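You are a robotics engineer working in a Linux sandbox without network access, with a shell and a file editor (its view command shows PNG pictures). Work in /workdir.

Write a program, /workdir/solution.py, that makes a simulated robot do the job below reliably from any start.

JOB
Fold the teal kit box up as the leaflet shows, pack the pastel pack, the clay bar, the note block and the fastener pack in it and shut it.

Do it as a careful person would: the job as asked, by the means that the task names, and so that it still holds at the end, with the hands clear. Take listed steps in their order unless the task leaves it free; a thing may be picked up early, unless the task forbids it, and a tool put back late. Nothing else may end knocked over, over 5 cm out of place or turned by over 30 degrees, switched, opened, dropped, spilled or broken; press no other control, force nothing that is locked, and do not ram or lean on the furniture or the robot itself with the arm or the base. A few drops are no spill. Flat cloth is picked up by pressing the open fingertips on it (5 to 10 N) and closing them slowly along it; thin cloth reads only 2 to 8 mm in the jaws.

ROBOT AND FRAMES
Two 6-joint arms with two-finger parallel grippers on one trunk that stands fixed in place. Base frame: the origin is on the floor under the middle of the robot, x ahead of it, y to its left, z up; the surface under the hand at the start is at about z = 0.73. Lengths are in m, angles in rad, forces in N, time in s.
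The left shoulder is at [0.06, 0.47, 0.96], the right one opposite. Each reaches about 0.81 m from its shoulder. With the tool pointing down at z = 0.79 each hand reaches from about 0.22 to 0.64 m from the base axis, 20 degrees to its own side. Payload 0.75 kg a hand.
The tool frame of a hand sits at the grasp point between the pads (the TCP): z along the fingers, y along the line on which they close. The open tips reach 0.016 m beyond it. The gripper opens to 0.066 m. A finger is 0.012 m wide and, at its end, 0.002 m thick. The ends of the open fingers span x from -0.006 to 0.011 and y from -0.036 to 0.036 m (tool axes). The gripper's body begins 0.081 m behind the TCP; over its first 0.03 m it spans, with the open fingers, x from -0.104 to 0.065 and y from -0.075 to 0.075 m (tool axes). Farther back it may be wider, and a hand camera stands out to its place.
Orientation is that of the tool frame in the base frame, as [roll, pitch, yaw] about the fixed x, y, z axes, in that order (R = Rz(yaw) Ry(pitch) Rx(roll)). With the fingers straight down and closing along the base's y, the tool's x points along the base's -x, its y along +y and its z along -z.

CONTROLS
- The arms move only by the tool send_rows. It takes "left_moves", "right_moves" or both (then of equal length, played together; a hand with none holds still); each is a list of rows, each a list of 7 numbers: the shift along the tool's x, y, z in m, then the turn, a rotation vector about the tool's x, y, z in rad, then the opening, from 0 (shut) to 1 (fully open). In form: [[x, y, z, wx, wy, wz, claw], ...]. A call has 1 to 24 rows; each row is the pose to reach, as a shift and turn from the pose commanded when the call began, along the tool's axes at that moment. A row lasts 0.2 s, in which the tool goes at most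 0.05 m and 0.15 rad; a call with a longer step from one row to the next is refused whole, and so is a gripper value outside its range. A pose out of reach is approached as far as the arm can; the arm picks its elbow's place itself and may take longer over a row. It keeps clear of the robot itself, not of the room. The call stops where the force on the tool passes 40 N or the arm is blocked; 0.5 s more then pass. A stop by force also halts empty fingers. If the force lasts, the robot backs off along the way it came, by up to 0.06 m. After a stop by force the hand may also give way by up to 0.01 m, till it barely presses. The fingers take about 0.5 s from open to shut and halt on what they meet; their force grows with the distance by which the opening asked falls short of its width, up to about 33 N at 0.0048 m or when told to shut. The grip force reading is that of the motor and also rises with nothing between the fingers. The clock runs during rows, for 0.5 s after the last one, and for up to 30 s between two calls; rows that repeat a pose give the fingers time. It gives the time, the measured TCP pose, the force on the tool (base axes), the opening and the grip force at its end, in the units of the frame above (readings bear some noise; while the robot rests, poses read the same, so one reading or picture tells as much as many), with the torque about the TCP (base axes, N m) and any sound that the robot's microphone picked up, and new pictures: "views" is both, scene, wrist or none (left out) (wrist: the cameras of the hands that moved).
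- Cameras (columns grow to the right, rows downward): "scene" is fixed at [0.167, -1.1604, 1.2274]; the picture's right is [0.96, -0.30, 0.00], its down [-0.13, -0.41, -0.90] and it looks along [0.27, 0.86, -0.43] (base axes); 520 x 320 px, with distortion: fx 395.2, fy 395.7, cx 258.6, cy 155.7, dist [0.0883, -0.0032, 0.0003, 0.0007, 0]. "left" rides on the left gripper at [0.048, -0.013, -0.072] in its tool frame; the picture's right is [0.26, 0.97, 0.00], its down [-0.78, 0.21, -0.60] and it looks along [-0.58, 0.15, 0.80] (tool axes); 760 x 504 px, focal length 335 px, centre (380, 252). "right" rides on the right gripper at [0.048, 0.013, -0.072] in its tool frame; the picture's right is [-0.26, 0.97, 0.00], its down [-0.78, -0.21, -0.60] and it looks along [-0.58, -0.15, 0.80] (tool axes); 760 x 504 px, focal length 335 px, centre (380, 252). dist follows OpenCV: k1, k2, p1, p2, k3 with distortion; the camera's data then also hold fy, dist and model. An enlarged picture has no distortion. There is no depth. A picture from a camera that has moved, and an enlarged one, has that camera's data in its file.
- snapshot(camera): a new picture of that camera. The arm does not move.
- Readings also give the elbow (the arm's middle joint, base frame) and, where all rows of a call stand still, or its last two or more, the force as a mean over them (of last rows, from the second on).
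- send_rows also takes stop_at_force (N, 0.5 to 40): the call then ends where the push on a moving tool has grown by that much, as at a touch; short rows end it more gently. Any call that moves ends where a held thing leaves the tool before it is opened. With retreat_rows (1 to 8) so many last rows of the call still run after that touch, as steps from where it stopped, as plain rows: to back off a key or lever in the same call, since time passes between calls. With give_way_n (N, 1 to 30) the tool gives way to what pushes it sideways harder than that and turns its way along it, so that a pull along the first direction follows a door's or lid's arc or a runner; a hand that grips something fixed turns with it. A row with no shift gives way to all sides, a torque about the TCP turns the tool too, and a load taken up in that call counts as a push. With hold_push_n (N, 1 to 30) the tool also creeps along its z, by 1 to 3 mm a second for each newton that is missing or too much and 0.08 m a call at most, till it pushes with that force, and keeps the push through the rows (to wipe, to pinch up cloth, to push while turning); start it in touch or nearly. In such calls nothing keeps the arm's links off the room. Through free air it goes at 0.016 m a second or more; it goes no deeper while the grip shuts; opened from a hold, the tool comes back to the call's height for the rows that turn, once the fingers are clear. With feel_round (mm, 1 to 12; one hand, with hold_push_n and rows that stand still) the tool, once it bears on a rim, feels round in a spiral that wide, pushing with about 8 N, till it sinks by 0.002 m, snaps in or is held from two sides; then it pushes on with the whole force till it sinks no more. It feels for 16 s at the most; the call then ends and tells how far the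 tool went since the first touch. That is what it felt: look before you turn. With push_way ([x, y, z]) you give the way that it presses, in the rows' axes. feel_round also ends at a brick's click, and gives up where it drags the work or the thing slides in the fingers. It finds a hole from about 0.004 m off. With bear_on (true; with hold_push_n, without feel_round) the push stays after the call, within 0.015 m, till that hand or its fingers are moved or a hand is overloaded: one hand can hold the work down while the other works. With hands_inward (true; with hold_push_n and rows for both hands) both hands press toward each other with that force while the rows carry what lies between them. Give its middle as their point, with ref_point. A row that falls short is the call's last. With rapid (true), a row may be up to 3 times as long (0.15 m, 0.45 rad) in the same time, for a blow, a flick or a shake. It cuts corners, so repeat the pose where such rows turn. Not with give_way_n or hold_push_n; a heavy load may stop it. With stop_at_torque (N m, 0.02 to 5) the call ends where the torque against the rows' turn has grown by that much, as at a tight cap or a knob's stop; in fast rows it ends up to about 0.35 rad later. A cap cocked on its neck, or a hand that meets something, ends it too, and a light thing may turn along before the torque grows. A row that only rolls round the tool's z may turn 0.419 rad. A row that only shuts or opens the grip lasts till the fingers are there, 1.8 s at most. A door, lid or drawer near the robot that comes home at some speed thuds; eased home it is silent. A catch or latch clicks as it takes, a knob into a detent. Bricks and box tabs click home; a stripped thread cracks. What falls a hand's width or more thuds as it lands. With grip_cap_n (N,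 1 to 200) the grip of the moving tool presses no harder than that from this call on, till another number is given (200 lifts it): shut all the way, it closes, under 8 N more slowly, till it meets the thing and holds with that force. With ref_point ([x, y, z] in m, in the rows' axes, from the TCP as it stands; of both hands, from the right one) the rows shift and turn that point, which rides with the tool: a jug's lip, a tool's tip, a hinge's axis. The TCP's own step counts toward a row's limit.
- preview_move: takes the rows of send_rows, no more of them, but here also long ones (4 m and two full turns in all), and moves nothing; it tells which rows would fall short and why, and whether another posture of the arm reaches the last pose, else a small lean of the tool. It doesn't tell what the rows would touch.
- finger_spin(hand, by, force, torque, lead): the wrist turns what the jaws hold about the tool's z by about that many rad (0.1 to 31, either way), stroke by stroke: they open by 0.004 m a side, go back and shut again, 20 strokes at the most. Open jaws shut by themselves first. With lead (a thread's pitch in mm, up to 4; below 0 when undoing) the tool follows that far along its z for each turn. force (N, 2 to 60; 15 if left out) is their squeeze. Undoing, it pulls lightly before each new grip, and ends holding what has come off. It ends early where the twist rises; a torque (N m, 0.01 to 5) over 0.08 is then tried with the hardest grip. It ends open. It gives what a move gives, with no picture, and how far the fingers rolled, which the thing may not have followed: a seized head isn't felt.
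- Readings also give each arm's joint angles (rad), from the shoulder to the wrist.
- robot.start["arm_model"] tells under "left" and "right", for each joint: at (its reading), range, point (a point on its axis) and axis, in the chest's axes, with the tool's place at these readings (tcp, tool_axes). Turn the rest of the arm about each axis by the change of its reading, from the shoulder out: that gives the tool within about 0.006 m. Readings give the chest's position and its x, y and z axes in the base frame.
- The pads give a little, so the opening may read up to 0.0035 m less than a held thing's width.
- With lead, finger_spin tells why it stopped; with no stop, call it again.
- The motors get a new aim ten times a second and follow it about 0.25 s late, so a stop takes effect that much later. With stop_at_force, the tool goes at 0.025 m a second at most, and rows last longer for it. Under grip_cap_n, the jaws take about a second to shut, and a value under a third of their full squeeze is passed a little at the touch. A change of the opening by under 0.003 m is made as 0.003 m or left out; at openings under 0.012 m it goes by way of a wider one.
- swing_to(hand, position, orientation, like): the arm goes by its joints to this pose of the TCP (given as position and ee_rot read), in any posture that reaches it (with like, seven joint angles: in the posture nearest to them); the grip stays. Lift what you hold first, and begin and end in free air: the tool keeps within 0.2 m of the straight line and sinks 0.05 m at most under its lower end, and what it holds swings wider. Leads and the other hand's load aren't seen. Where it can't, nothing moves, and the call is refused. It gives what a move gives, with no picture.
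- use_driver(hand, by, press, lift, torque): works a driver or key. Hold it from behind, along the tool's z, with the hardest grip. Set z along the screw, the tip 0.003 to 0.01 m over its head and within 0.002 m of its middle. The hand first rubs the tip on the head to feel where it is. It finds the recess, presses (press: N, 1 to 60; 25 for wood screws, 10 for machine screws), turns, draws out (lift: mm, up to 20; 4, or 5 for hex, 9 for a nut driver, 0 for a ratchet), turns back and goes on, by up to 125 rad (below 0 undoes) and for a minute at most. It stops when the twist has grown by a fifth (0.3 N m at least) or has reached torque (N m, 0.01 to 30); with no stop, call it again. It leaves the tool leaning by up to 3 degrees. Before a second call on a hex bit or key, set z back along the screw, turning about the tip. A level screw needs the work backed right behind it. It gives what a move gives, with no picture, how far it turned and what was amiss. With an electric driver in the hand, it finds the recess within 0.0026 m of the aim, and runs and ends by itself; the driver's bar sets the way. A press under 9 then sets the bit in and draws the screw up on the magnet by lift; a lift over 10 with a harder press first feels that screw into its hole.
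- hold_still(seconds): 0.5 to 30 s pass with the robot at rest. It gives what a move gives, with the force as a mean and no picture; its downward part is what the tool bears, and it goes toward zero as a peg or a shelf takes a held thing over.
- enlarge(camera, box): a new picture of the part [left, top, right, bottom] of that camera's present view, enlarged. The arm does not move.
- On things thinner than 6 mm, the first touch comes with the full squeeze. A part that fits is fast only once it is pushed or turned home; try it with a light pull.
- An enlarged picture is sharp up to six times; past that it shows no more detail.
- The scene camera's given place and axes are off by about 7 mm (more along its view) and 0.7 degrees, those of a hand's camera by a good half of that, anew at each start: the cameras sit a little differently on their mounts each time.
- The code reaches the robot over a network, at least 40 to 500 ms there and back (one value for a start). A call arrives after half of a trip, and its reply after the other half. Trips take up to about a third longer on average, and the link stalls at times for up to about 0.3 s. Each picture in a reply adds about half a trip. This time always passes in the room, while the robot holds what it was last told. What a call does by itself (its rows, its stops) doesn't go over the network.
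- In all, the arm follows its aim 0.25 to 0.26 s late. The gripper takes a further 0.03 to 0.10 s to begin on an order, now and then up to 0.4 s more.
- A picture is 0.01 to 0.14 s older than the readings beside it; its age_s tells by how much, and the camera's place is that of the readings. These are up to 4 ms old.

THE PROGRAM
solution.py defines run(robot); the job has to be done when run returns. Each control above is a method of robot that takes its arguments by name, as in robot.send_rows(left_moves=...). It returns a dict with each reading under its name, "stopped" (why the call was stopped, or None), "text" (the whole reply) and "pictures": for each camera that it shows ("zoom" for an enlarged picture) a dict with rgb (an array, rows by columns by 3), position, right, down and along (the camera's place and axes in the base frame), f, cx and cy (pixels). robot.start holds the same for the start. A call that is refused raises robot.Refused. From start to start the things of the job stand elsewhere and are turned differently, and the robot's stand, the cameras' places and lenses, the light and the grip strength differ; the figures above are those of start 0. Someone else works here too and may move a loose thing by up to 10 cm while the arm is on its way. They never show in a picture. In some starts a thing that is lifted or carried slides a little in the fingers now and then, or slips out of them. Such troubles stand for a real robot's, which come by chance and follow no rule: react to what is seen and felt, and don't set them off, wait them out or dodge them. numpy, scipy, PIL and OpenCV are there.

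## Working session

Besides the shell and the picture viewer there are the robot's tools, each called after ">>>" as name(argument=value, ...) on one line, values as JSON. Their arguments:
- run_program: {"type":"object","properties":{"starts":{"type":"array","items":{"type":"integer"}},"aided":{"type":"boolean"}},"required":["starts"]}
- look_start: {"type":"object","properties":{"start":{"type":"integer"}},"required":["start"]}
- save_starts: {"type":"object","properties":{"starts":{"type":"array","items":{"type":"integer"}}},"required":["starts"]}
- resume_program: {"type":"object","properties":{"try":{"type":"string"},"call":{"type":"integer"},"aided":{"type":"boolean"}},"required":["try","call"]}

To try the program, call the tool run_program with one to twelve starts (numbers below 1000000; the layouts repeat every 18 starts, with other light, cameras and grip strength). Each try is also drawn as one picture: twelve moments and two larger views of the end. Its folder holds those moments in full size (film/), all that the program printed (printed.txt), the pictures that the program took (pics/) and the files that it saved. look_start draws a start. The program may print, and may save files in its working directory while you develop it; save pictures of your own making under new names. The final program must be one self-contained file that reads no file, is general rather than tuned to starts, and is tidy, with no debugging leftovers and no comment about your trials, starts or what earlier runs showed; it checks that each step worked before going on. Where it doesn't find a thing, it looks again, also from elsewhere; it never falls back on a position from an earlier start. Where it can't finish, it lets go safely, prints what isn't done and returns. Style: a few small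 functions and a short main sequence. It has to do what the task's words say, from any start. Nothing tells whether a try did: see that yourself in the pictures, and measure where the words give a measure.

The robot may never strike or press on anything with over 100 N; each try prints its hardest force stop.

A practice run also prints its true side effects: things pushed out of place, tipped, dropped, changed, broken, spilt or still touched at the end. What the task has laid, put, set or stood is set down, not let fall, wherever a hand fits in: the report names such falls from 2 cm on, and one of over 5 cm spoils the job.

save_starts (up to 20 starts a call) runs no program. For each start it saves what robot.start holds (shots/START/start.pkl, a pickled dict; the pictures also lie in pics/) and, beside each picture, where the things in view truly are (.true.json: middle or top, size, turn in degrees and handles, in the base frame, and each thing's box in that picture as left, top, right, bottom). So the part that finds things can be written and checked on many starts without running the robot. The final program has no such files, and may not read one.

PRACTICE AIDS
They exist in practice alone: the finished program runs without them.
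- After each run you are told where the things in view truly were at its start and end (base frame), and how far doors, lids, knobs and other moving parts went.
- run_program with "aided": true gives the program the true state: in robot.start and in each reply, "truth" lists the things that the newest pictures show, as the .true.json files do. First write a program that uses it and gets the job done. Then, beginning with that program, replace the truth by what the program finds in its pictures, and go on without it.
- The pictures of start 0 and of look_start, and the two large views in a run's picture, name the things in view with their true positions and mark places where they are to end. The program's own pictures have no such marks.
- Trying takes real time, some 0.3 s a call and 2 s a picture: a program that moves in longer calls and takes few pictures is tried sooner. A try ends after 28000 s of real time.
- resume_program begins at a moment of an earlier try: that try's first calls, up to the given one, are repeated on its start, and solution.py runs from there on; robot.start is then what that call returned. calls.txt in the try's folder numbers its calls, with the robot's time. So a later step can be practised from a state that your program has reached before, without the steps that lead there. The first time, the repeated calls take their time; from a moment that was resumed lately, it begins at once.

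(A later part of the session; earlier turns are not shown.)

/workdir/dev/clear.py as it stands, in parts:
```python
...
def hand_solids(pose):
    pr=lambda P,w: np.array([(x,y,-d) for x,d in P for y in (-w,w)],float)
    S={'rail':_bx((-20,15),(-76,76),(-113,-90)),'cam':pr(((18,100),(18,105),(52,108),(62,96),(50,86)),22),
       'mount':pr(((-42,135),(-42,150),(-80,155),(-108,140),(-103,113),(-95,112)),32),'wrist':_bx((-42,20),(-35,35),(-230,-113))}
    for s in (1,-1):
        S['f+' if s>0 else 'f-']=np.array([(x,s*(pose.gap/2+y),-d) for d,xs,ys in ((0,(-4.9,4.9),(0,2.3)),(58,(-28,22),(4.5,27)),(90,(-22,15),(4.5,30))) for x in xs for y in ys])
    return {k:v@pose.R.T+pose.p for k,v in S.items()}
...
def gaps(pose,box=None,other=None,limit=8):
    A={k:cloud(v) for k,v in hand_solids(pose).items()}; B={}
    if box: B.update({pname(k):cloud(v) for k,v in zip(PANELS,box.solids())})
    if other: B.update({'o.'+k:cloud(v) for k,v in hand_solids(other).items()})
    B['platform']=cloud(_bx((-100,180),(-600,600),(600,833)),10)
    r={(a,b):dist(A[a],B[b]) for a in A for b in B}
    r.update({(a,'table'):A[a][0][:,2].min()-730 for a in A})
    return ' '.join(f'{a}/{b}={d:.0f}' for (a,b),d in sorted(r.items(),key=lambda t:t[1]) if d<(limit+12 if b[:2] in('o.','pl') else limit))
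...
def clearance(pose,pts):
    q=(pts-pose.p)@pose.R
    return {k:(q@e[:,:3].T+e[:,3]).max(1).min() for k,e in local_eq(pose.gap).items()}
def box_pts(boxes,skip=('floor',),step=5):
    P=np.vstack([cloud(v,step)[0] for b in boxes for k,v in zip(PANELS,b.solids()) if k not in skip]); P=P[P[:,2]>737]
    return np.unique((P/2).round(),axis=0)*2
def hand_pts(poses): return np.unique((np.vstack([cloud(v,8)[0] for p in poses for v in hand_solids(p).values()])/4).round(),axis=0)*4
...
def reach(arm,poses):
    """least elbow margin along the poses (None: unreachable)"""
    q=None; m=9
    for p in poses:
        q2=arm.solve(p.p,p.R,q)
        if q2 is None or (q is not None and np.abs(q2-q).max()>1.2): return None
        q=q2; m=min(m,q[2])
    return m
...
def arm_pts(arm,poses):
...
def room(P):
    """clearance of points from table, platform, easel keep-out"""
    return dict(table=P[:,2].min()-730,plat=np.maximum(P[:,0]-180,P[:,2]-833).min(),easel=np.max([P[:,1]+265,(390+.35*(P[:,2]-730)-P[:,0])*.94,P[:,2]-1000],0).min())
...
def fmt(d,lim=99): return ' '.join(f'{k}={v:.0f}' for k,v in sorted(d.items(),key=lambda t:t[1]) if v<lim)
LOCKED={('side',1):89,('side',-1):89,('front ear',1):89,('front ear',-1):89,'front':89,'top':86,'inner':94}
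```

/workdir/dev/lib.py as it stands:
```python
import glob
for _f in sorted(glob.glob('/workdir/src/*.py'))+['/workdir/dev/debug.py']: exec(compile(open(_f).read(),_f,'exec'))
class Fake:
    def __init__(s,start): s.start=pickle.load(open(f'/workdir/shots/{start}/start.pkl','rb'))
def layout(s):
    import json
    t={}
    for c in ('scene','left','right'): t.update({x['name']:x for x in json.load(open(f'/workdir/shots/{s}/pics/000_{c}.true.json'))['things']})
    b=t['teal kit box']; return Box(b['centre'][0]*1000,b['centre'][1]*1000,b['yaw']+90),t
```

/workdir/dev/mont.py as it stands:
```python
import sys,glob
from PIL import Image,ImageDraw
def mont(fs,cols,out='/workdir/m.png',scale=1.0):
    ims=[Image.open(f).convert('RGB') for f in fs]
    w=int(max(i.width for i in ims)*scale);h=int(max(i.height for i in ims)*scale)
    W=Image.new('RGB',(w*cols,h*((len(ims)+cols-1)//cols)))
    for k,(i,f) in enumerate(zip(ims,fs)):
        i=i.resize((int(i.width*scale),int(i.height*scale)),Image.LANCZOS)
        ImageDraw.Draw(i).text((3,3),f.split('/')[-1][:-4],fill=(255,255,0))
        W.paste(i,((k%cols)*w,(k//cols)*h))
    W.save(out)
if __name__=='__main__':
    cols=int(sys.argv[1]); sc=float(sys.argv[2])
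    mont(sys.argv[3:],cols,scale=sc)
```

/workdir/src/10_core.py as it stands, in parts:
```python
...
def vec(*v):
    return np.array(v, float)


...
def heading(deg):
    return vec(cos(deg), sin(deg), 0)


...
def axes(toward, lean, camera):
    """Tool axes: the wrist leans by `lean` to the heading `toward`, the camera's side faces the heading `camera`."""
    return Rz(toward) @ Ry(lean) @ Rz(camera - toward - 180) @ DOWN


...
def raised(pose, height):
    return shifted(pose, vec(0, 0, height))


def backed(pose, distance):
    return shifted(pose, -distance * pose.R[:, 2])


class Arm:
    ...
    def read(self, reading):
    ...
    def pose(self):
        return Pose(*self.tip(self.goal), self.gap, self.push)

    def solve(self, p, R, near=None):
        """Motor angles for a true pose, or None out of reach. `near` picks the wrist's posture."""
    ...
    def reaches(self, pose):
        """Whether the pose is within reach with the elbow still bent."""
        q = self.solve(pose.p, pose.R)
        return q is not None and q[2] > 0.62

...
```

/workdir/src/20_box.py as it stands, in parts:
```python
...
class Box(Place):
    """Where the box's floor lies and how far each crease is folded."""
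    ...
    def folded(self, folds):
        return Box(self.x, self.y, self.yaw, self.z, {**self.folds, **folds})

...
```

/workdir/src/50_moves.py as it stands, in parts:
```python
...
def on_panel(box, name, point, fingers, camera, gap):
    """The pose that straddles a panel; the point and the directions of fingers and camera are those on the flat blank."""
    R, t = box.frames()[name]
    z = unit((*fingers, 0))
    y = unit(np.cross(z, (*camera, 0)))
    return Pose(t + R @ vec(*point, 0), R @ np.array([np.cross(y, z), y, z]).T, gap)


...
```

>>> run_program(starts=[7], aided=true)

```text
start 7: the program ran to its end; ended at 546 s after 262 calls; force stops 0; side effects: none; picture: runs/061_start7/film.png
truly, at the start (base frame, m): teal kit box middle [0.335, -0.153, 0.731], turned -84.0 degrees; pastel pack middle [0.423, 0.202, 0.747], turned -82.0 degrees; teal kit box inside top [0.337, -0.152, 0.733], turned -84.0 degrees; clay bar middle [0.333, 0.19, 0.748], turned -82.0 degrees; note block middle [0.436, 0.1, 0.747], turned -82.0 degrees; fastener pack middle [0.347, 0.088, 0.748], turned -82.0 degrees; school goods board middle [0.384, 0.151, 0.734], turned -82.0 degrees; teal kit box left front ear middle [0.235, -0.06, 0.731], turned to -0.0 degrees (shut 90.0, open 0.0); teal kit box left side middle [0.325, -0.05, 0.731], turned to 0.0 degrees (shut 90.0, open 0.0); teal kit box front wall middle [0.248, -0.162, 0.731], turned to -0.0 degrees (shut 90.0, open 0.0); teal kit box wall top middle [0.223, -0.164, 0.731], turned to -0.0 degrees (shut 90.0, open 0.0); teal kit box inner wall middle [0.198, -0.167, 0.731], turned to -0.0 degrees (shut 90.0, open 0.0); teal kit box left back ear middle [0.412, -0.041, 0.731],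 turned to 0.0 degrees (shut 90.0, open 0.0); teal kit box left lid wing middle [0.499, -0.042, 0.731], turned to 0.0 degrees (shut 90.0, open 0.0); teal kit box back wall middle [0.423, -0.143, 0.731], turned to -0.0 degrees (shut 90.0, open 0.0); teal kit box right front ear middle [0.256, -0.265, 0.731], turned to -0.0 degrees (shut 90.0, open 0.0)
truly, at the end (base frame, m): teal kit box middle [0.306, 0.076, 0.745], turned 47.0 degrees; pastel pack middle [0.322, 0.28, 0.738], turned -155.0 degrees; teal kit box inside top [0.305, 0.077, 0.747], turned 47.0 degrees; clay bar middle [0.249, 0.206, 0.739], turned -131.0 degrees; note block middle [0.263, 0.162, 0.738], turned -48.0 degrees; fastener pack middle [0.183, 0.035, 0.739], turned -36.0 degrees; teal kit box left front ear middle [0.307, -0.054, 0.751], turned to -22.6 degrees (shut 90.0, open 0.0); teal kit box right back ear middle [0.309, 0.198, 0.783], turned to -39.3 degrees (shut 90.0, open 0.0); teal kit box left side middle [0.249, 0.014, 0.755], turned to 88.0 degrees (shut 90.0, open 0.0); teal kit box right lid wing middle [0.241, 0.262, 0.76], turned to 0.0 degrees (shut 90.0, open 0.0); teal kit box left back ear middle [0.187, 0.076, 0.757], turned to 8.3 degrees (shut 90.0, open 0.0); teal kit box front wall middle [0.371, 0.016, 0.743], turned to 0.9 degrees (shut 90.0, open 0.0); teal kit box right side middle [0.358, 0.131, 0.778], turned to 93.8 degrees (shut 90.0, open 0.0); teal kit box wall top middle [0.389, -0.001, 0.743], turned to 1.3 degrees (shut 90.0, open 0.0); teal kit box inner wall middle [0.407, -0.018, 0.744], turned to 0.5 degrees (shut 90.0, open 0.0); teal kit box right front ear middle [0.432, 0.087, 0.779], turned to -39.3 degrees (shut 90.0, open 0.0)
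truly, parts that move: teal kit box left front ear turns from 90 (shut) to 0 (open) degrees: -0 at the start, -49.9 to 1.4 on the way, -22.6 at the end; teal kit box left side turns from 90 (shut) to 0 (open) degrees: 0 at the start, 0 to 148.2 on the way, 88 at the end; teal kit box front wall turns from 90 (shut) to 0 (open) degrees: -0 at the start, -0 to 3.5 on the way, 0.9 at the end; teal kit box wall top turns from 90 (shut) to 0 (open) degrees: -0 at the start, -0 to 2.5 on the way, 1.3 at the end; teal kit box inner wall turns from 90 (shut) to 0 (open) degrees: -0 at the start, -0 to 0.5 on the way, 0.5 at the end; teal kit box left back ear turns from 90 (shut) to 0 (open) degrees: 0 at the start, -35.5 to 25.6 on the way, 8.3 at the end; teal kit box left lid wing turns from 90 (shut) to 0 (open) degrees: 0 at the start, 0 to 0 on the way, 0 at the end; teal kit box back wall turns from 90 (shut) to 0 (open) degrees: -0 at the start, -1.3 to 0.3 on the way, -1.2 at the end
STOPPED 2 turn in the left front ear the right hand cannot reach [260.  93. 881.]
steps 2 failed tries 0 real s 309
```

```bash
cd /workdir && cat runs/061_start7/log.txt; ls runs/061_start7 runs/061_start7/pics | head -120 | tr '\n' ' '
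```

```text
calibrated 14 14 0.3 [ 343.3 -150.     6.   731.6   -2.4   -2.9    8.    27.9  -27.3  -13.2    3.7    1.6    1.5   -1.1   -3.5    1.7   15.7    6.9  -15.5  -21.2  -18.1  -64.6   -0.1   -1.5   -0.8    2.4   -4.8    7. ]
  fit1: 340.3 -150.4 6.0  n=289/344
[56] begin:  box(-5 -3 -1 y0 t0)
checkpoint 0 at call 56
== 0 fold up the right side
  bring 340.3 -150.4 6.0 to 310 -125
  fit2: 330.0 -133.6 3.1  n=297/305
  bring 330.0 -133.6 3.1 to 310 -125
  fit3: 323.6 -133.4 2.4  n=291/299
  bring 323.6 -133.4 2.4 to 310 -125
[101] turned: RS=46 box(-9 -4 -1 y-0 t0) |l 9 35 3 e -1 -0 -1 F -4 9 25 w0.3 g0 |r -15 -85 35 e -0 2 1 F -0 -14 2 w57.6 g6
  fit4: 323.0 -132.5 2.4 RS=19 RFE=3 RBE=-0 n=294/302
[112] fold up the right side: RS=19 box(-8 -2 0 y-0 t0)
  bring 323.0 -132.5 2.4 to 310 -125
[125] turned: RBE=-15 RFE=-15 RS=142 box(-8 -4 -1 y-0 t0) |l 8 34 3 e -2 -1 -1 F -5 9 23 w0.6 g0 |r -16 -48 31 e -1 -3 1 F -2 -9 16 w35.8 g0
  fit5: 323.0 -122.3 -0.6 RS=65 RFE=-10 RBE=-17 n=111/208
[138] fold up the right side: RBE=-21 RFE=-21 RS=89 box(-8 -14 -1 y3 t0)
  bring 323.0 -122.3 -0.6 to 310 -125
[151] turned: RBE=-60 RFE=-60 RS=155 box(-8 -15 -1 y3 t0) |l 8 36 3 e -2 1 -1 F -4 8 24 w0.0 g0 |r -17 -47 31 e -2 -2 1 F -3 -9 17 w35.8 g0
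  fit6: 323.2 -133.5 2.3 RS=94 RFE=-38 RBE=-41 n=297/340
[166] fold up the right side: RBE=-39 RFE=-39 RS=94 box(-8 -3 0 y-0 t0)
checkpoint 1 at call 166
== 1 fold up the left side
  bring 323.2 -133.5 2.3 to 310 -125
[179] turned: LS=8 box(-8 -3 -1 y-0 t0) |l -20 87 27 e -5 -0 -7 F -1 10 1 w56.0 g0 |r 10 0 5 e -0 0 1 F -5 -5 26 w1.0 g0
  fit7: 323.3 -133.6 2.4 LS=8 LFE=2 LBE=-0 n=298/341
[190] fold up the left side:  box(-8 -2 -1 y-0 t0)
  bring 323.3 -133.6 2.4 to 310 -125
[203] turned: LBE=-13 LFE=-13 LS=141 box(-7 -1 -1 y-0 t0) |l -16 46 31 e -1 1 2 F -1 6 14 w36.2 g0 |r 10 -0 4 e 0 -0 0 F -4 -6 24 w1.9 g0
  fit8: 324.0 -133.4 2.5 LS=92 LFE=-15 LBE=-19 n=280/357
[216] fold up the left side: LBE=-17 LFE=-17 LS=88 box(-8 -2 -1 y0 t0)
checkpoint 2 at call 216
== 2 turn in the left front ear
  bring 324.0 -133.4 2.5 to 375 -102
  fit9: 376.4 -102.6 -0.2  n=293/379
  bring 376.4 -102.6 -0.2 to 375 -102
[247] pinched: front=2 LS=91 box(-5 -4 1 y0 t2) |r -101 88 23 e 0 -2 -4 F -0 -0 12 w1.9 g33
[250] twisted: LBE=25 LFE=1 LS=94 top=2 box(-78 181 13 y146 t6) |r -33 58 22 e -3 -3 -3 F 1 4 4 w1.9 g33
  fit10: 411.4 79.3 35.3 LFE=88 n=15/36
STOPPED 2 the right hand cannot reach [260.  93. 881.]
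runs/061_start7: calls.txt ck_0.pkl ck_1.pkl ck_2.pkl film film.png fit01.jpg fit01.pkl fit02.jpg fit02.pkl fit03.jpg fit03.pkl fit04.jpg fit04.pkl fit05.jpg fit05.pkl fit06.jpg fit06.pkl fit07.jpg fit07.pkl fit08.jpg fit08.pkl fit09.jpg fit09.pkl fit10.jpg fit10.pkl log.txt pics printed.txt solution.py  runs/061_start7/pics: 000_left.json 000_left.png 000_right.json 000_right.png 000_scene.json 000_scene.png 005_right.json 005_right.png 009_right.json 009_right.png 013_right.json 013_right.png 017_right.json 017_right.png 021_right.json 021_right.png 024_right.json 024_right.png 028_right.json 028_right.png 032_right.json 032_right.png 037_left.json 037_left.png 041_left.json 041_left.png 045_left.json 045_left.png 049_left.json 049_left.png 053_left.json 053_left.png 057_left.json 057_left.png 061_left.json 061_left.png 068_right.json 068_right.png 072_right.json 072_right.png 073_scene.json 073_scene.png 074_left.json 074_left.png 078_scene.json 078_scene.png 087_right.json 087_right.png 091_right.json 091_right.png 092_scene.json 092_scene.png 093_left.json 093_left.png 097_scene.json 097_scene.png 106_right.json 106_right.png 110_right.json 110_right.png 111_scene.json 111_scene.png 112_left.json 112_left.png 117_scene.json 117_scene.png 126_scene.json 126_scene.png 134_right.json 134_right.png 137_right.json 137_right.png 138_scene.json 138_scene.png 139_left.json 139_left.png 143_scene.json 143_scene.png 152_scene.json 152_scene.png 163_right.json 163_right.png 166_right.json 166_right.png 167_scene.json 167_scene.png 168_left.json 
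```

View /workdir/runs/061_start7/film.png

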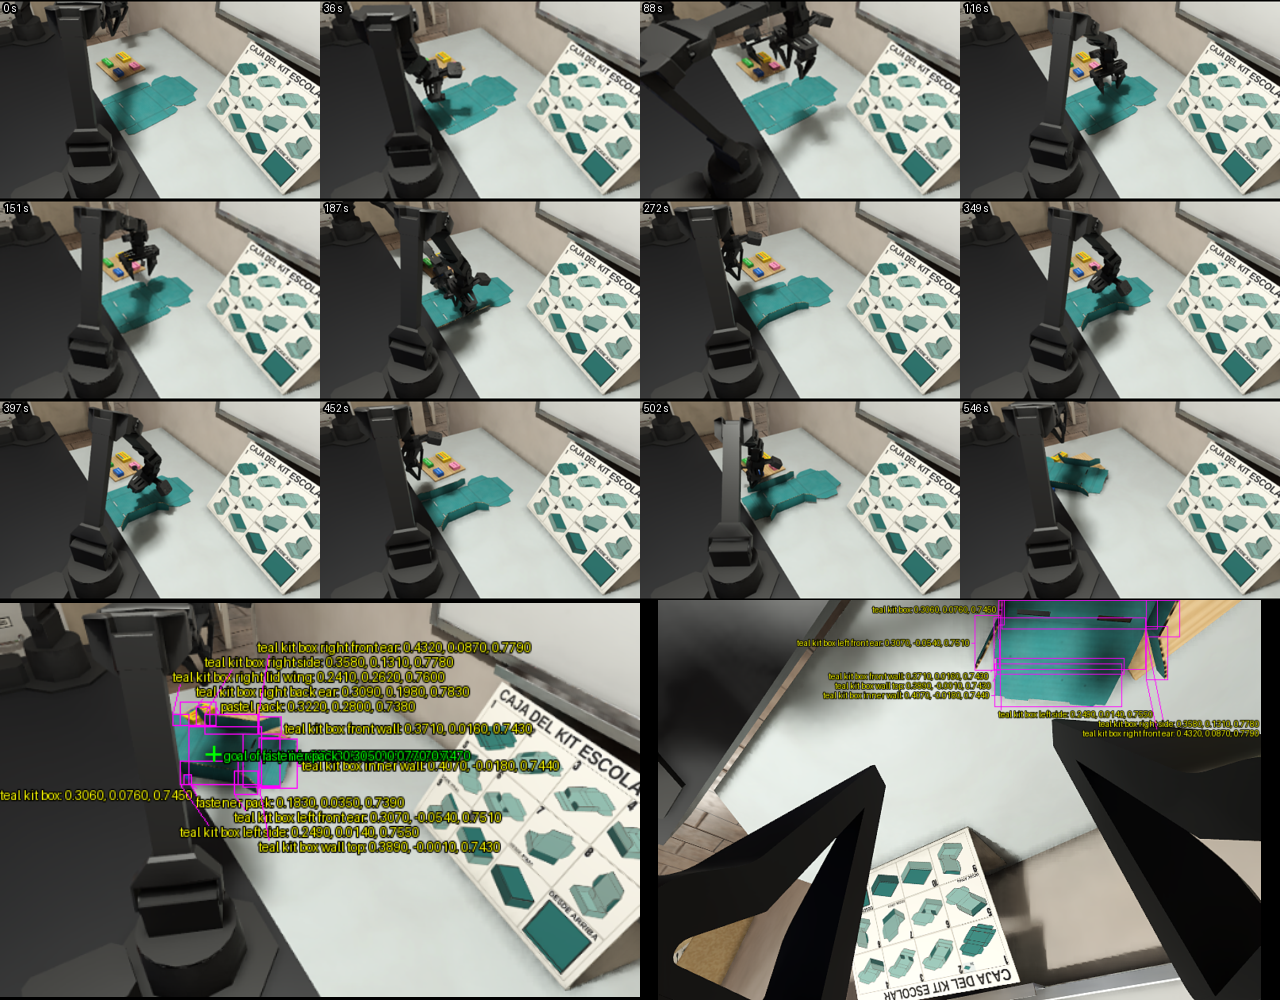

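```bash
cd /workdir
cat > dev/c12.py <<'E'
import sys
exec(open('/workdir/dev/clear.py').read())
def ear_poses(box,end,s,tilt=0.17):
    name=("front ear" if end<0 else "back ear",s)
    g=lambda a,gap=0:on_panel(box.folded({name:a}),name,(end*102,s*106),(tilt*end,-s),(end*s,0),gap)
    return [g(a) for a in np.linspace(-20,149,12)]+[g(-20,26),backed(g(-20,26),40),backed(g(-20,26),85),backed(g(90,22),40),backed(g(90,22),80)]
def go(end,s,X,Ys,pts,tilt=.17):
    folds={('side',1):89,('side',-1):89} if end<0 else LOCKED
    b=Box(X,Ys[0],0,folds=folds); P=arm_pts(Rr,ear_poses(b,end,s,tilt)); BP=box_pts([b],step=6)
    print(end,s,X,'right reach',[reach(Rr,ear_poses(Box(X,Y,0,folds=folds),end,s,tilt)[:12]) for Y in Ys],fmt(room(P)))
    out=[]
    for p in pts:
        far=BP[np.linalg.norm(BP-b.pose(p,np.eye(3),0).p,axis=1)>14]
        for toward in range(60,181,15):
            for lean in (20,28,36,44,50):
                for cam in range(-180,180,30):
                    R=axes(toward,lean,cam); h=b.pose(p,R,1.5)
                    if not all(L.reaches(Box(X,Y,0).pose(p,R,1.5)) for Y in Ys): continue
                    V=np.vstack([v for k,v in hand_solids(h).items()])
                    plat=np.maximum(V[:,0]-180,V[:,2]-833).min(); low=V[(V[:,1]>b.y+120)][:,2].min(initial=999)-757
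                    if plat<14 or low<10: continue
                    c=min(clearance(h,P).values())
                    if c<8: continue
                    cb=min(clearance(h,far).values()) 
                    if cb<3: continue
                    q=L.solve(h.p,h.R)
                    out.append((min(c-14,plat-10,low-6,cb+8),p,(toward,lean,cam),round(c),round(plat),round(low),round(cb),q[4].round(2)))
    out.sort(key=lambda t:-t[0]); seen={}
    for o in out:
        if seen.setdefault(o[1],0)<2: seen[o[1]]+=1; print('  ',*o[1:]) if len(seen)<=5 else 0
k=int(sys.argv[1])
if k==0: go(1,1,329,(-100,-166),[(-61,v,48) for v in (-20,20,50,70)]+[(-45,v,4) for v in (0,40)]+[(u,v,4) for u in (170,215) for v in (60,95)]+[(-50,81.5,46)])
if k==1: go(1,-1,329,(-100,-166),[(-61,v,48) for v in (-20,20,50,70)]+[(u,v,4) for u in (-30,10) for v in (10,40)])
if k==2: go(-1,1,314,(-125,-199),[(u,v,4) for u in (50,90,130,170,210) for v in (20,60)]+[(170,95,4),(50,81.5,46)])
if k==3: go(-1,-1,314,(-125,-199),[(u,v,4) for u in (-20,10,50,90,130) for v in (20,45)])
E
for k in 0 1 2 3; do python3 dev/c12.py $k > /tmp/c12_$k.txt & done; wait; cat /tmp/c12_?.txt; nproc
```

```text
1 1 329 right reach [np.float64(0.940412586528892), np.float64(1.3212984560100605)] table=26
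   (-61, 50, 48) (165, 20, -30) 10 14 96 7 0.91
1 -1 329 right reach [np.float64(1.6973355436734434), np.float64(1.8811921600056043)] easel=3 table=26 plat=92
   (-61, 70, 48) (90, 28, 0) 29 29 59 8 0.45
   (-61, 70, 48) (90, 36, -180) 33 26 49 7 0.35
   (-61, 50, 48) (90, 44, -180) 32 26 33 5 0.35
   (-61, 50, 48) (90, 36, -150) 27 30 49 4 0.36
   (-61, 20, 48) (90, 50, -180) 25 26 21 4 0.39
   (10, 10, 4) (135, 36, -60) 22 34 15 3 0.37
   (-61, 20, 48) (90, 44, -180) 19 26 33 6 0.34
   (-30, 10, 4) (90, 28, -180) 11 57 41 7 0.56
   (10, 10, 4) (120, 28, -90) 10 58 27 12 0.48
-1 1 314 right reach [np.float64(1.5543807354566157), np.float64(1.8740562965045524)] plat=7 table=26
   (50, 81.5, 46) (75, 50, 60) 13 126 30 7 0.77
-1 -1 314 right reach [np.float64(2.194866499006954), np.float64(2.4074875044574906)] plat=4 table=26 easel=85
2
```

```bash
cd /workdir && cat > dev/c13.py <<'E'
import sys
exec(open('/workdir/dev/clear.py').read())
def on_ear(box,end,s,angle,R,clear=0):
    along=heading(90*(1-end)-end*s*angle); n=heading(90*(1-end)-end*s*(angle+90))
    half=abs(n@R[:,0])*10+abs(n@R[:,1])*10
    return box.pose(vec(63.2*end,81.5*s,40)+35*along-(half+1.5+clear)*n+17*R[:,2],R,1.5)
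def path(b,end,s,R):
    P=[on_ear(b,end,s,a,R) for a in np.linspace(-25,149,7)]
    return P+[backed(on_ear(b,end,s,-25,R,8),d) for d in (0,50)]+[backed(on_ear(b,end,s,75,R,6),50)]
def go(end,s,X,Ys,holders):
    folds={('side',1):89,('side',-1):89} if end<0 else LOCKED
    b=Box(X,Ys[0],0,folds=folds); out=[]
    name=("front ear" if end<0 else "back ear",s)
    BP=box_pts([b],skip=('floor',name),step=6)
    HP={}
    for p,ln in holders:
        ok=[m for m in range(0,9) if L.reaches(Box(X,Ys[1],0).pose(p,axes(ln[0],ln[1]+m,ln[2]),1.5))]
        h=b.pose(p,axes(*ln),1.5); print('holder',p,ln,'more',ok[:1],L.solve(h.p,h.R)[4].round(2),gaps(h,b,None,10))
        HP[p,ln]=arm_pts(L,[h,raised(h,30)])
    for toward,lean in [(0,0)]+[(t,l) for t in range(-180,1,30) for l in (10,20,28)]:
        for cam in (-180,-150,-120,-90,-60,-30,0,90,120,150):
            R=axes(toward,lean,cam); P=path(b,end,s,R)
            if not all((reach(Rr,path(Box(X,Y,0),end,s,R)) or 0)>.62 for Y in Ys): continue
            q5=min(abs(Rr.solve(p.p,p.R)[4]) for p in P)
            if q5<.35: continue
            V=np.vstack([v for p in P for v in hand_solids(p).values()]); rm=room(V)
            if rm['plat']<16 or rm['easel']<8: continue
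            cb=min(min(clearance(p,BP).values()) for p in P)
            if cb<5: continue
            for k,Q in HP.items():
                c=min(min(clearance(p,Q).values()) for p in P)
                out.append((min(c,40)-lean*.3,k,(toward,lean,cam),round(c),round(rm['plat']),round(rm['easel']),round(cb),q5.round(2)))
    out.sort(key=lambda t:-t[0]); seen={}
    for o in out:
        if seen.setdefault(o[1],0)<3: seen[o[1]]+=1; print('  ',*o[1:])
k=int(sys.argv[1])
FH=[((38,15,4),(108,32,10)),((50,30,4),(95,36,0)),((50,30,4),(95,36,180)),((50,40,4),(80,34,60))]
BH=[((-61,40,48),(90,40,-90)),((-61,50,48),(95,36,180)),((-61,50,48),(95,36,0)),((-61,50,48),(100,38,70))]
if k==0: go(1,1,333,(-100,-166),BH)
if k==1: go(1,-1,333,(-100,-166),BH)
if k==2: go(-1,1,379,(-102,-150),FH)
if k==3: go(-1,-1,379,(-102,-150),FH)
E
for k in 0 1; do python3 dev/c13.py $k > /tmp/c12_$k.txt & done; wait;for k in 2 3; do python3 dev/c13.py $k > /tmp/c12_$k.txt & done; wait; tail -n 30 /tmp/c12_?.txt
```

```text
==> /tmp/c12_0.txt <==
holder (-61, 40, 48) (90, 40, -90) more [0] 0.34 f+/top=-1 f-/inner=-0 f+/inner=-0 f-/top=0 f+/front=1 f-/LFE=3 f+/LFE=3 f-/front=5 rail/platform=16
holder (-61, 50, 48) (95, 36, 180) more [0] 0.3 f+/top=-0 f+/inner=1 f+/front=1 f-/top=2 f+/LFE=3 f-/inner=3 f-/front=3 f-/LFE=4 cam/platform=19
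holder (-61, 50, 48) (95, 36, 0) more [0] 0.29 f-/top=-0 f-/inner=1 f-/front=1 f+/top=2 f-/LFE=3 f+/inner=3 f+/front=3 f+/LFE=4 mount/platform=11
holder (-61, 50, 48) (100, 38, 70) more [0] 0.21 f-/top=-1 f-/inner=-0 f+/inner=1 f+/top=1 f-/LFE=2 f-/front=2 f+/LFE=4 f+/front=5 rail/platform=5 f-/LS=9
   ((-61, 50, 48), (95, 36, 0)) (-60, 28, -180) 35 150 78 12 0.91
   ((-61, 50, 48), (95, 36, 0)) (-60, 28, 150) 31 149 65 14 0.9
   ((-61, 50, 48), (95, 36, 0)) (-60, 28, 120) 30 136 49 10 0.9
   ((-61, 50, 48), (100, 38, 70)) (-60, 28, -180) 29 150 78 12 0.91
   ((-61, 50, 48), (100, 38, 70)) (-60, 20, -180) 26 145 102 14 0.92
   ((-61, 40, 48), (90, 40, -90)) (-60, 28, 120) 24 136 49 10 0.9
   ((-61, 50, 48), (100, 38, 70)) (-60, 28, -90) 24 136 91 13 0.91
   ((-61, 40, 48), (90, 40, -90)) (-60, 28, -180) 22 150 78 12 0.91
   ((-61, 40, 48), (90, 40, -90)) (-60, 20, -180) 16 145 102 14 0.92
   ((-61, 50, 48), (95, 36, 180)) (-60, 28, 150) 19 149 65 14 0.9
   ((-61, 50, 48), (95, 36, 180)) (-60, 28, 120) 18 136 49 10 0.9
   ((-61, 50, 48), (95, 36, 180)) (-60, 20, 120) 14 132 63 10 0.91

==> /tmp/c12_1.txt <==
holder (-61, 40, 48) (90, 40, -90) more [0] 0.34 f+/top=-1 f-/inner=-0 f+/inner=-0 f-/top=0 f+/front=1 f-/LFE=3 f+/LFE=3 f-/front=5 rail/platform=16
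holder (-61, 50, 48) (95, 36, 180) more [0] 0.3 f+/top=-0 f+/inner=1 f+/front=1 f-/top=2 f+/LFE=3 f-/inner=3 f-/front=3 f-/LFE=4 cam/platform=19
holder (-61, 50, 48) (95, 36, 0) more [0] 0.29 f-/top=-0 f-/inner=1 f-/front=1 f+/top=2 f-/LFE=3 f+/inner=3 f+/front=3 f+/LFE=4 mount/platform=11
holder (-61, 50, 48) (100, 38, 70) more [0] 0.21 f-/top=-1 f-/inner=-0 f+/inner=1 f+/top=1 f-/LFE=2 f-/front=2 f+/LFE=4 f+/front=5 rail/platform=5 f-/LS=9
   ((-61, 50, 48), (100, 38, 70)) (-180, 20, 0) 35 50 8 8 0.45
   ((-61, 50, 48), (95, 36, 0)) (-180, 20, 0) 35 50 8 8 0.45
   ((-61, 50, 48), (95, 36, 180)) (-180, 20, 0) 33 50 8 8 0.45
   ((-61, 40, 48), (90, 40, -90)) (-180, 20, 0) 30 50 8 8 0.45
   ((-61, 50, 48), (95, 36, 0)) (-180, 28, -180) 31 102 14 8 0.4
   ((-61, 50, 48), (95, 36, 180)) (-180, 28, -180) 30 102 14 8 0.4
   ((-61, 50, 48), (100, 38, 70)) (-180, 28, -180) 27 102 14 8 0.4
   ((-61, 40, 48), (90, 40, -90)) (-180, 28, -180) 27 102 14 8 0.4
   ((-61, 50, 48), (95, 36, 0)) (-180, 20, -90) 10 90 10 8 0.46
   ((-61, 50, 48), (100, 38, 70)) (-180, 20, -90) 9 90 10 8 0.46
   ((-61, 50, 48), (95, 36, 180)) (-180, 20, -90) 6 90 10 8 0.46
   ((-61, 40, 48), (90, 40, -90)) (-180, 20, -90) 4 90 10 8 0.46

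==> /tmp/c12_2.txt <==
holder (38, 15, 4) (108, 32, 10) more [3] 0.55 f-/floor=-1 f+/floor=1 f-/table=2 f-/LS=4 f+/table=4
holder (50, 30, 4) (95, 36, 0) more [1] 0.6 f-/LS=-11 f-/LBE=-6 f-/floor=-1 f+/floor=1 f-/table=2 f+/table=4 f-/back=8 f+/back=10
holder (50, 30, 4) (95, 36, 180) more [4] 0.62 f+/LS=-11 f+/LBE=-9 f+/floor=-1 f-/floor=1 f+/table=2 f-/table=4 f+/back=7 f-/back=9
holder (50, 40, 4) (80, 34, 60) more [] 0.86 f-/LS=-11 f+/LBE=-3 f+/floor=-1 f-/floor=-1 f-/table=1 f+/table=2 f+/LS=2 f-/LBE=3 f+/back=6
   ((50, 40, 4), (80, 34, 60)) (0, 0, 0) 6 32 131 13 0.92
   ((50, 40, 4), (80, 34, 60)) (-90, 10, 0) 5 25 115 11 0.69
   ((50, 40, 4), (80, 34, 60)) (-150, 10, -30) 5 17 132 7 0.7
   ((50, 30, 4), (95, 36, 180)) (-90, 10, 0) 1 25 115 11 0.69
   ((50, 30, 4), (95, 36, 180)) (-120, 10, 0) 1 17 117 12 0.65
   ((50, 30, 4), (95, 36, 180)) (-150, 10, -30) 0 17 132 7 0.7
   ((50, 30, 4), (95, 36, 0)) (0, 0, 0) -10 32 131 13 0.92
   ((50, 30, 4), (95, 36, 0)) (-90, 10, -30) -11 34 122 9 0.7
   ((50, 30, 4), (95, 36, 0)) (0, 0, -60) -14 24 144 9 0.93
   ((38, 15, 4), (108, 32, 10)) (-120, 20, -150) -18 23 109 13 0.39
   ((38, 15, 4), (108, 32, 10)) (-120, 10, 120) -21 21 87 12 0.65
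   ((38, 15, 4), (108, 32, 10)) (-90, 10, 90) -21 22 82 9 0.69

==> /tmp/c12_3.txt <==
holder (38, 15, 4) (108, 32, 10) more [3] 0.55 f-/floor=-1 f+/floor=1 f-/table=2 f-/LS=4 f+/table=4
holder (50, 30, 4) (95, 36, 0) more [1] 0.6 f-/LS=-11 f-/LBE=-6 f-/floor=-1 f+/floor=1 f-/table=2 f+/table=4 f-/back=8 f+/back=10
holder (50, 30, 4) (95, 36, 180) more [4] 0.62 f+/LS=-11 f+/LBE=-9 f+/floor=-1 f-/floor=1 f+/table=2 f-/table=4 f+/back=7 f-/back=9
holder (50, 40, 4) (80, 34, 60) more [] 0.86 f-/LS=-11 f+/LBE=-3 f+/floor=-1 f-/floor=-1 f-/table=1 f+/table=2 f+/LS=2 f-/LBE=3 f+/back=6
   ((50, 30, 4), (95, 36, 0)) (0, 0, 0) 38 32 71 13 0.61
   ((50, 30, 4), (95, 36, 0)) (-120, 10, -180) 42 29 47 13 0.38
   ((50, 30, 4), (95, 36, 180)) (-120, 10, -180) 41 29 47 13 0.38
   ((50, 30, 4), (95, 36, 0)) (-120, 10, 0) 47 17 74 13 0.36
   ((50, 30, 4), (95, 36, 180)) (-120, 10, 0) 44 17 74 13 0.36
   ((50, 30, 4), (95, 36, 180)) (-120, 10, 90) 51 16 63 12 0.37
   ((50, 40, 4), (80, 34, 60)) (-30, 10, 90) 38 34 42 11 0.69
   ((50, 40, 4), (80, 34, 60)) (-60, 20, 90) 41 35 37 7 0.59
   ((50, 40, 4), (80, 34, 60)) (-60, 10, 90) 37 29 47 11 0.57
   ((38, 15, 4), (108, 32, 10)) (-90, 28, -180) 30 37 22 5 0.37
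   ((38, 15, 4), (108, 32, 10)) (-90, 10, 90) 21 22 55 12 0.45
   ((38, 15, 4), (108, 32, 10)) (-120, 10, 90) 20 16 63 12 0.37
```

```bash
cd /workdir && cat > dev/c13.py <<'E'
import sys
exec(open('/workdir/dev/clear.py').read())
def on_ear(box,end,s,angle,R,clear=0):
    along=heading(90*(1-end)-end*s*angle); n=heading(90*(1-end)-end*s*(angle+90))
    corners=np.array([(x*(4.9+.3*d),y*(3+.425*d),-d) for d in (0,17) for x in(1,-1) for y in (1,-1)])@R.T
    return box.pose(vec(63.2*end,81.5*s,40)+35*along+17*R[:,2]-((corners@n).max()+17*R[:,2]@n+1.5+clear)*n,R,1.5)
def path(b,end,s,R):
    P=[on_ear(b,end,s,a,R) for a in np.linspace(-25,149,7)]
    return P+[backed(on_ear(b,end,s,-25,R,8),d) for d in (0,50)]+[backed(on_ear(b,end,s,75,R,6),50)]
def go(end,s,X,Ys,holders):
    A,B=(L,Rr)[::s]
    folds={('side',1):89,('side',-1):89} if end<0 else LOCKED
    b=Box(X,Ys[0],0,folds=folds); out=[]
    name=("front ear" if end<0 else "back ear",s)
    BP=box_pts([b],skip=('floor',name),step=6)
    HP={}
    for p,ln in holders:
        ok=[m for m in range(0,9) if B.reaches(Box(X,Ys[1],0).pose(p,axes(ln[0],ln[1]+m,ln[2]),1.5))]
        h=b.pose(p,axes(*ln),1.5); print('holder',p,ln,'more',ok[:1],B.solve(h.p,h.R)[4].round(2),re.sub(r'f./(floor|table)=\S+ ?','',gaps(h,b,None,10)),fmt(room(hand_pts([h]))))
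        HP[p,ln]=arm_pts(B,[h,raised(h,30)])
    for toward,lean in ([(t,l) for t in range(70,151,20) for l in (15,22,28,34)] if s>0 else [(0,0)]+[(t,l) for t in range(-180,1,30) for l in (10,20)]):
        for cam in range(-180,180,30):
            R=axes(toward,lean,cam); P=path(b,end,s,R)
            if not all((reach(A,path(Box(X,Y,0),end,s,R)) or 0)>.62 for Y in Ys): continue
            q5=min(abs(A.solve(p.p,p.R)[4]) for p in P)
            if q5<.35: continue
            V=np.vstack([v for p in P for v in hand_solids(p).values()]); rm=room(V)
            if rm['plat']<16 or rm['easel']<8: continue
            cb=min(min(clearance(p,BP).values()) for p in P)
            if cb<4: continue
            low=V[V[:,1]>b.y+135][:,2].min(initial=999)-757
            for k,Q in HP.items():
                c=min(min(clearance(p,Q).values()) for p in P)
                out.append((min(c,35)-lean*.5+min(cb,12)+min(low,20),k,(toward,lean,cam),round(c),round(rm['plat']),round(rm['easel']),round(cb),round(low),q5.round(2)))
    out.sort(key=lambda t:-t[0]); seen={}
    for o in out:
        if seen.setdefault(o[1],0)<4: seen[o[1]]+=1; print('  ',*o[1:])
k=int(sys.argv[1])
if k==0: go(1,1,333,(-100,-166),[((-10,-20,4),(-65,22,115)),((-10,-20,4),(-70,20,180))])
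if k==1: go(1,-1,333,(-100,-166),[((-15,12,4),(100,32,90)),((-10,20,4),(100,30,180))])
if k==2: go(-1,1,379,(-102,-150),[((25,-20,4),(-65,22,115)),((25,-20,4),(-70,20,180))])
if k==3: go(-1,-1,379,(-102,-150),[((25,20,4),(100,30,180)),((38,15,4),(108,32,10))])
E
for k in 0 1; do python3 dev/c13.py $k > /tmp/c12_$k.txt & done; wait;for k in 2 3; do python3 dev/c13.py $k > /tmp/c12_$k.txt & done; wait; tail -n 30 /tmp/c12_?.txt
```

```text
==> /tmp/c12_0.txt <==
holder (-10, -20, 4) (-65, 22, 115) more [0] 0.64 f-/RS=5 table=2 easel=17 plat=84
holder (-10, -20, 4) (-70, 20, 180) more [0] 0.6  table=2 easel=56 plat=92
   ((-10, -20, 4), (-65, 22, 115)) (130, 28, 0) 4 52 164 4 31 0.4
   ((-10, -20, 4), (-70, 20, 180)) (130, 28, 0) -10 52 164 4 31 0.4

==> /tmp/c12_1.txt <==
holder (-15, 12, 4) (100, 32, 90) more [0] 0.41 f-/inner=9 table=2 plat=52
holder (-10, 20, 4) (100, 30, 180) more [0] 0.45 f+/LS=3  table=2 plat=72
   ((-15, 12, 4), (100, 32, 90)) (-180, 20, 0) -7 50 8 9 242 0.45
   ((-10, 20, 4), (100, 30, 180)) (-180, 20, 0) -7 50 8 9 242 0.45
   ((-10, 20, 4), (100, 30, 180)) (-180, 20, -90) -12 90 10 8 242 0.46
   ((-15, 12, 4), (100, 32, 90)) (-180, 20, -90) -15 90 10 8 242 0.46

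==> /tmp/c12_2.txt <==
holder (25, -20, 4) (-65, 22, 115) more [0] 0.81 f-/RS=5 easel=-7 table=2
holder (25, -20, 4) (-70, 20, 180) more [0] 0.77  table=2 easel=33
   ((25, -20, 4), (-70, 20, 180)) (90, 22, -90) 32 22 179 7 41 0.5
   ((25, -20, 4), (-65, 22, 115)) (130, 22, -180) 31 19 154 8 38 0.43
   ((25, -20, 4), (-70, 20, 180)) (90, 15, -90) 25 22 167 10 45 0.65
   ((25, -20, 4), (-65, 22, 115)) (110, 15, -180) 24 29 150 11 44 0.61
   ((25, -20, 4), (-65, 22, 115)) (90, 15, 0) 23 20 152 11 45 0.65
   ((25, -20, 4), (-70, 20, 180)) (90, 28, -90) 37 23 189 5 36 0.41
   ((25, -20, 4), (-70, 20, 180)) (90, 22, 90) 24 22 147 11 43 0.52
   ((25, -20, 4), (-65, 22, 115)) (130, 15, -180) 20 24 146 11 43 0.61

==> /tmp/c12_3.txt <==
holder (25, 20, 4) (100, 30, 180) more [3] 0.64 f+/LS=3  table=2
holder (38, 15, 4) (108, 32, 10) more [3] 0.55 f-/LS=4  table=2
   ((25, 20, 4), (100, 30, 180)) (-90, 10, 0) 21 25 67 13 242 0.45
   ((25, 20, 4), (100, 30, 180)) (0, 0, 90) 16 22 56 14 242 0.61
   ((38, 15, 4), (108, 32, 10)) (-90, 10, 90) 21 22 55 12 242 0.45
   ((25, 20, 4), (100, 30, 180)) (-120, 10, 0) 20 17 74 13 242 0.36
   ((25, 20, 4), (100, 30, 180)) (-120, 10, -180) 20 29 47 13 242 0.38
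   ((38, 15, 4), (108, 32, 10)) (-60, 10, 90) 17 29 47 12 242 0.57
   ((38, 15, 4), (108, 32, 10)) (-90, 20, -180) 21 36 33 9 242 0.36
   ((38, 15, 4), (108, 32, 10)) (-30, 10, 90) 14 34 42 11 242 0.69
```

```bash
cd /workdir && ls dev | tr '\n' ' '; python3 dev/mont.py 1 0.8 runs/061_start7/fit05.jpg runs/061_start7/fit08.jpg
```

```text
an1.py an10.py an11.py an12.py an13.py an14.py an2.py an3.py an4.py an5.py an6.py an7.py an8.py an9.py c1.py c10.py c11.py c12.py c13.py c2.py c3.py c4.py c5.py c6.py c7.py c8.py c9.py clear.py col.py crop.py debug.py dry.py e1.py e10.py e11.py e12.py e13.py e14.py e15.py e16.py e17.py e18.py e19.py e2.py e20.py e21.py e22.py e23.py e24.py e25.py e26.py e27.py e28.py e29.py e3.py e30.py e31.py e32.py e4.py e5.py e6.py e7.py e8.py e9.py easel.py fits.pkl full.py h.py kin.py lib.py lib0.py model.py mont.py sweep.py top.py top2.py vis.py 
```

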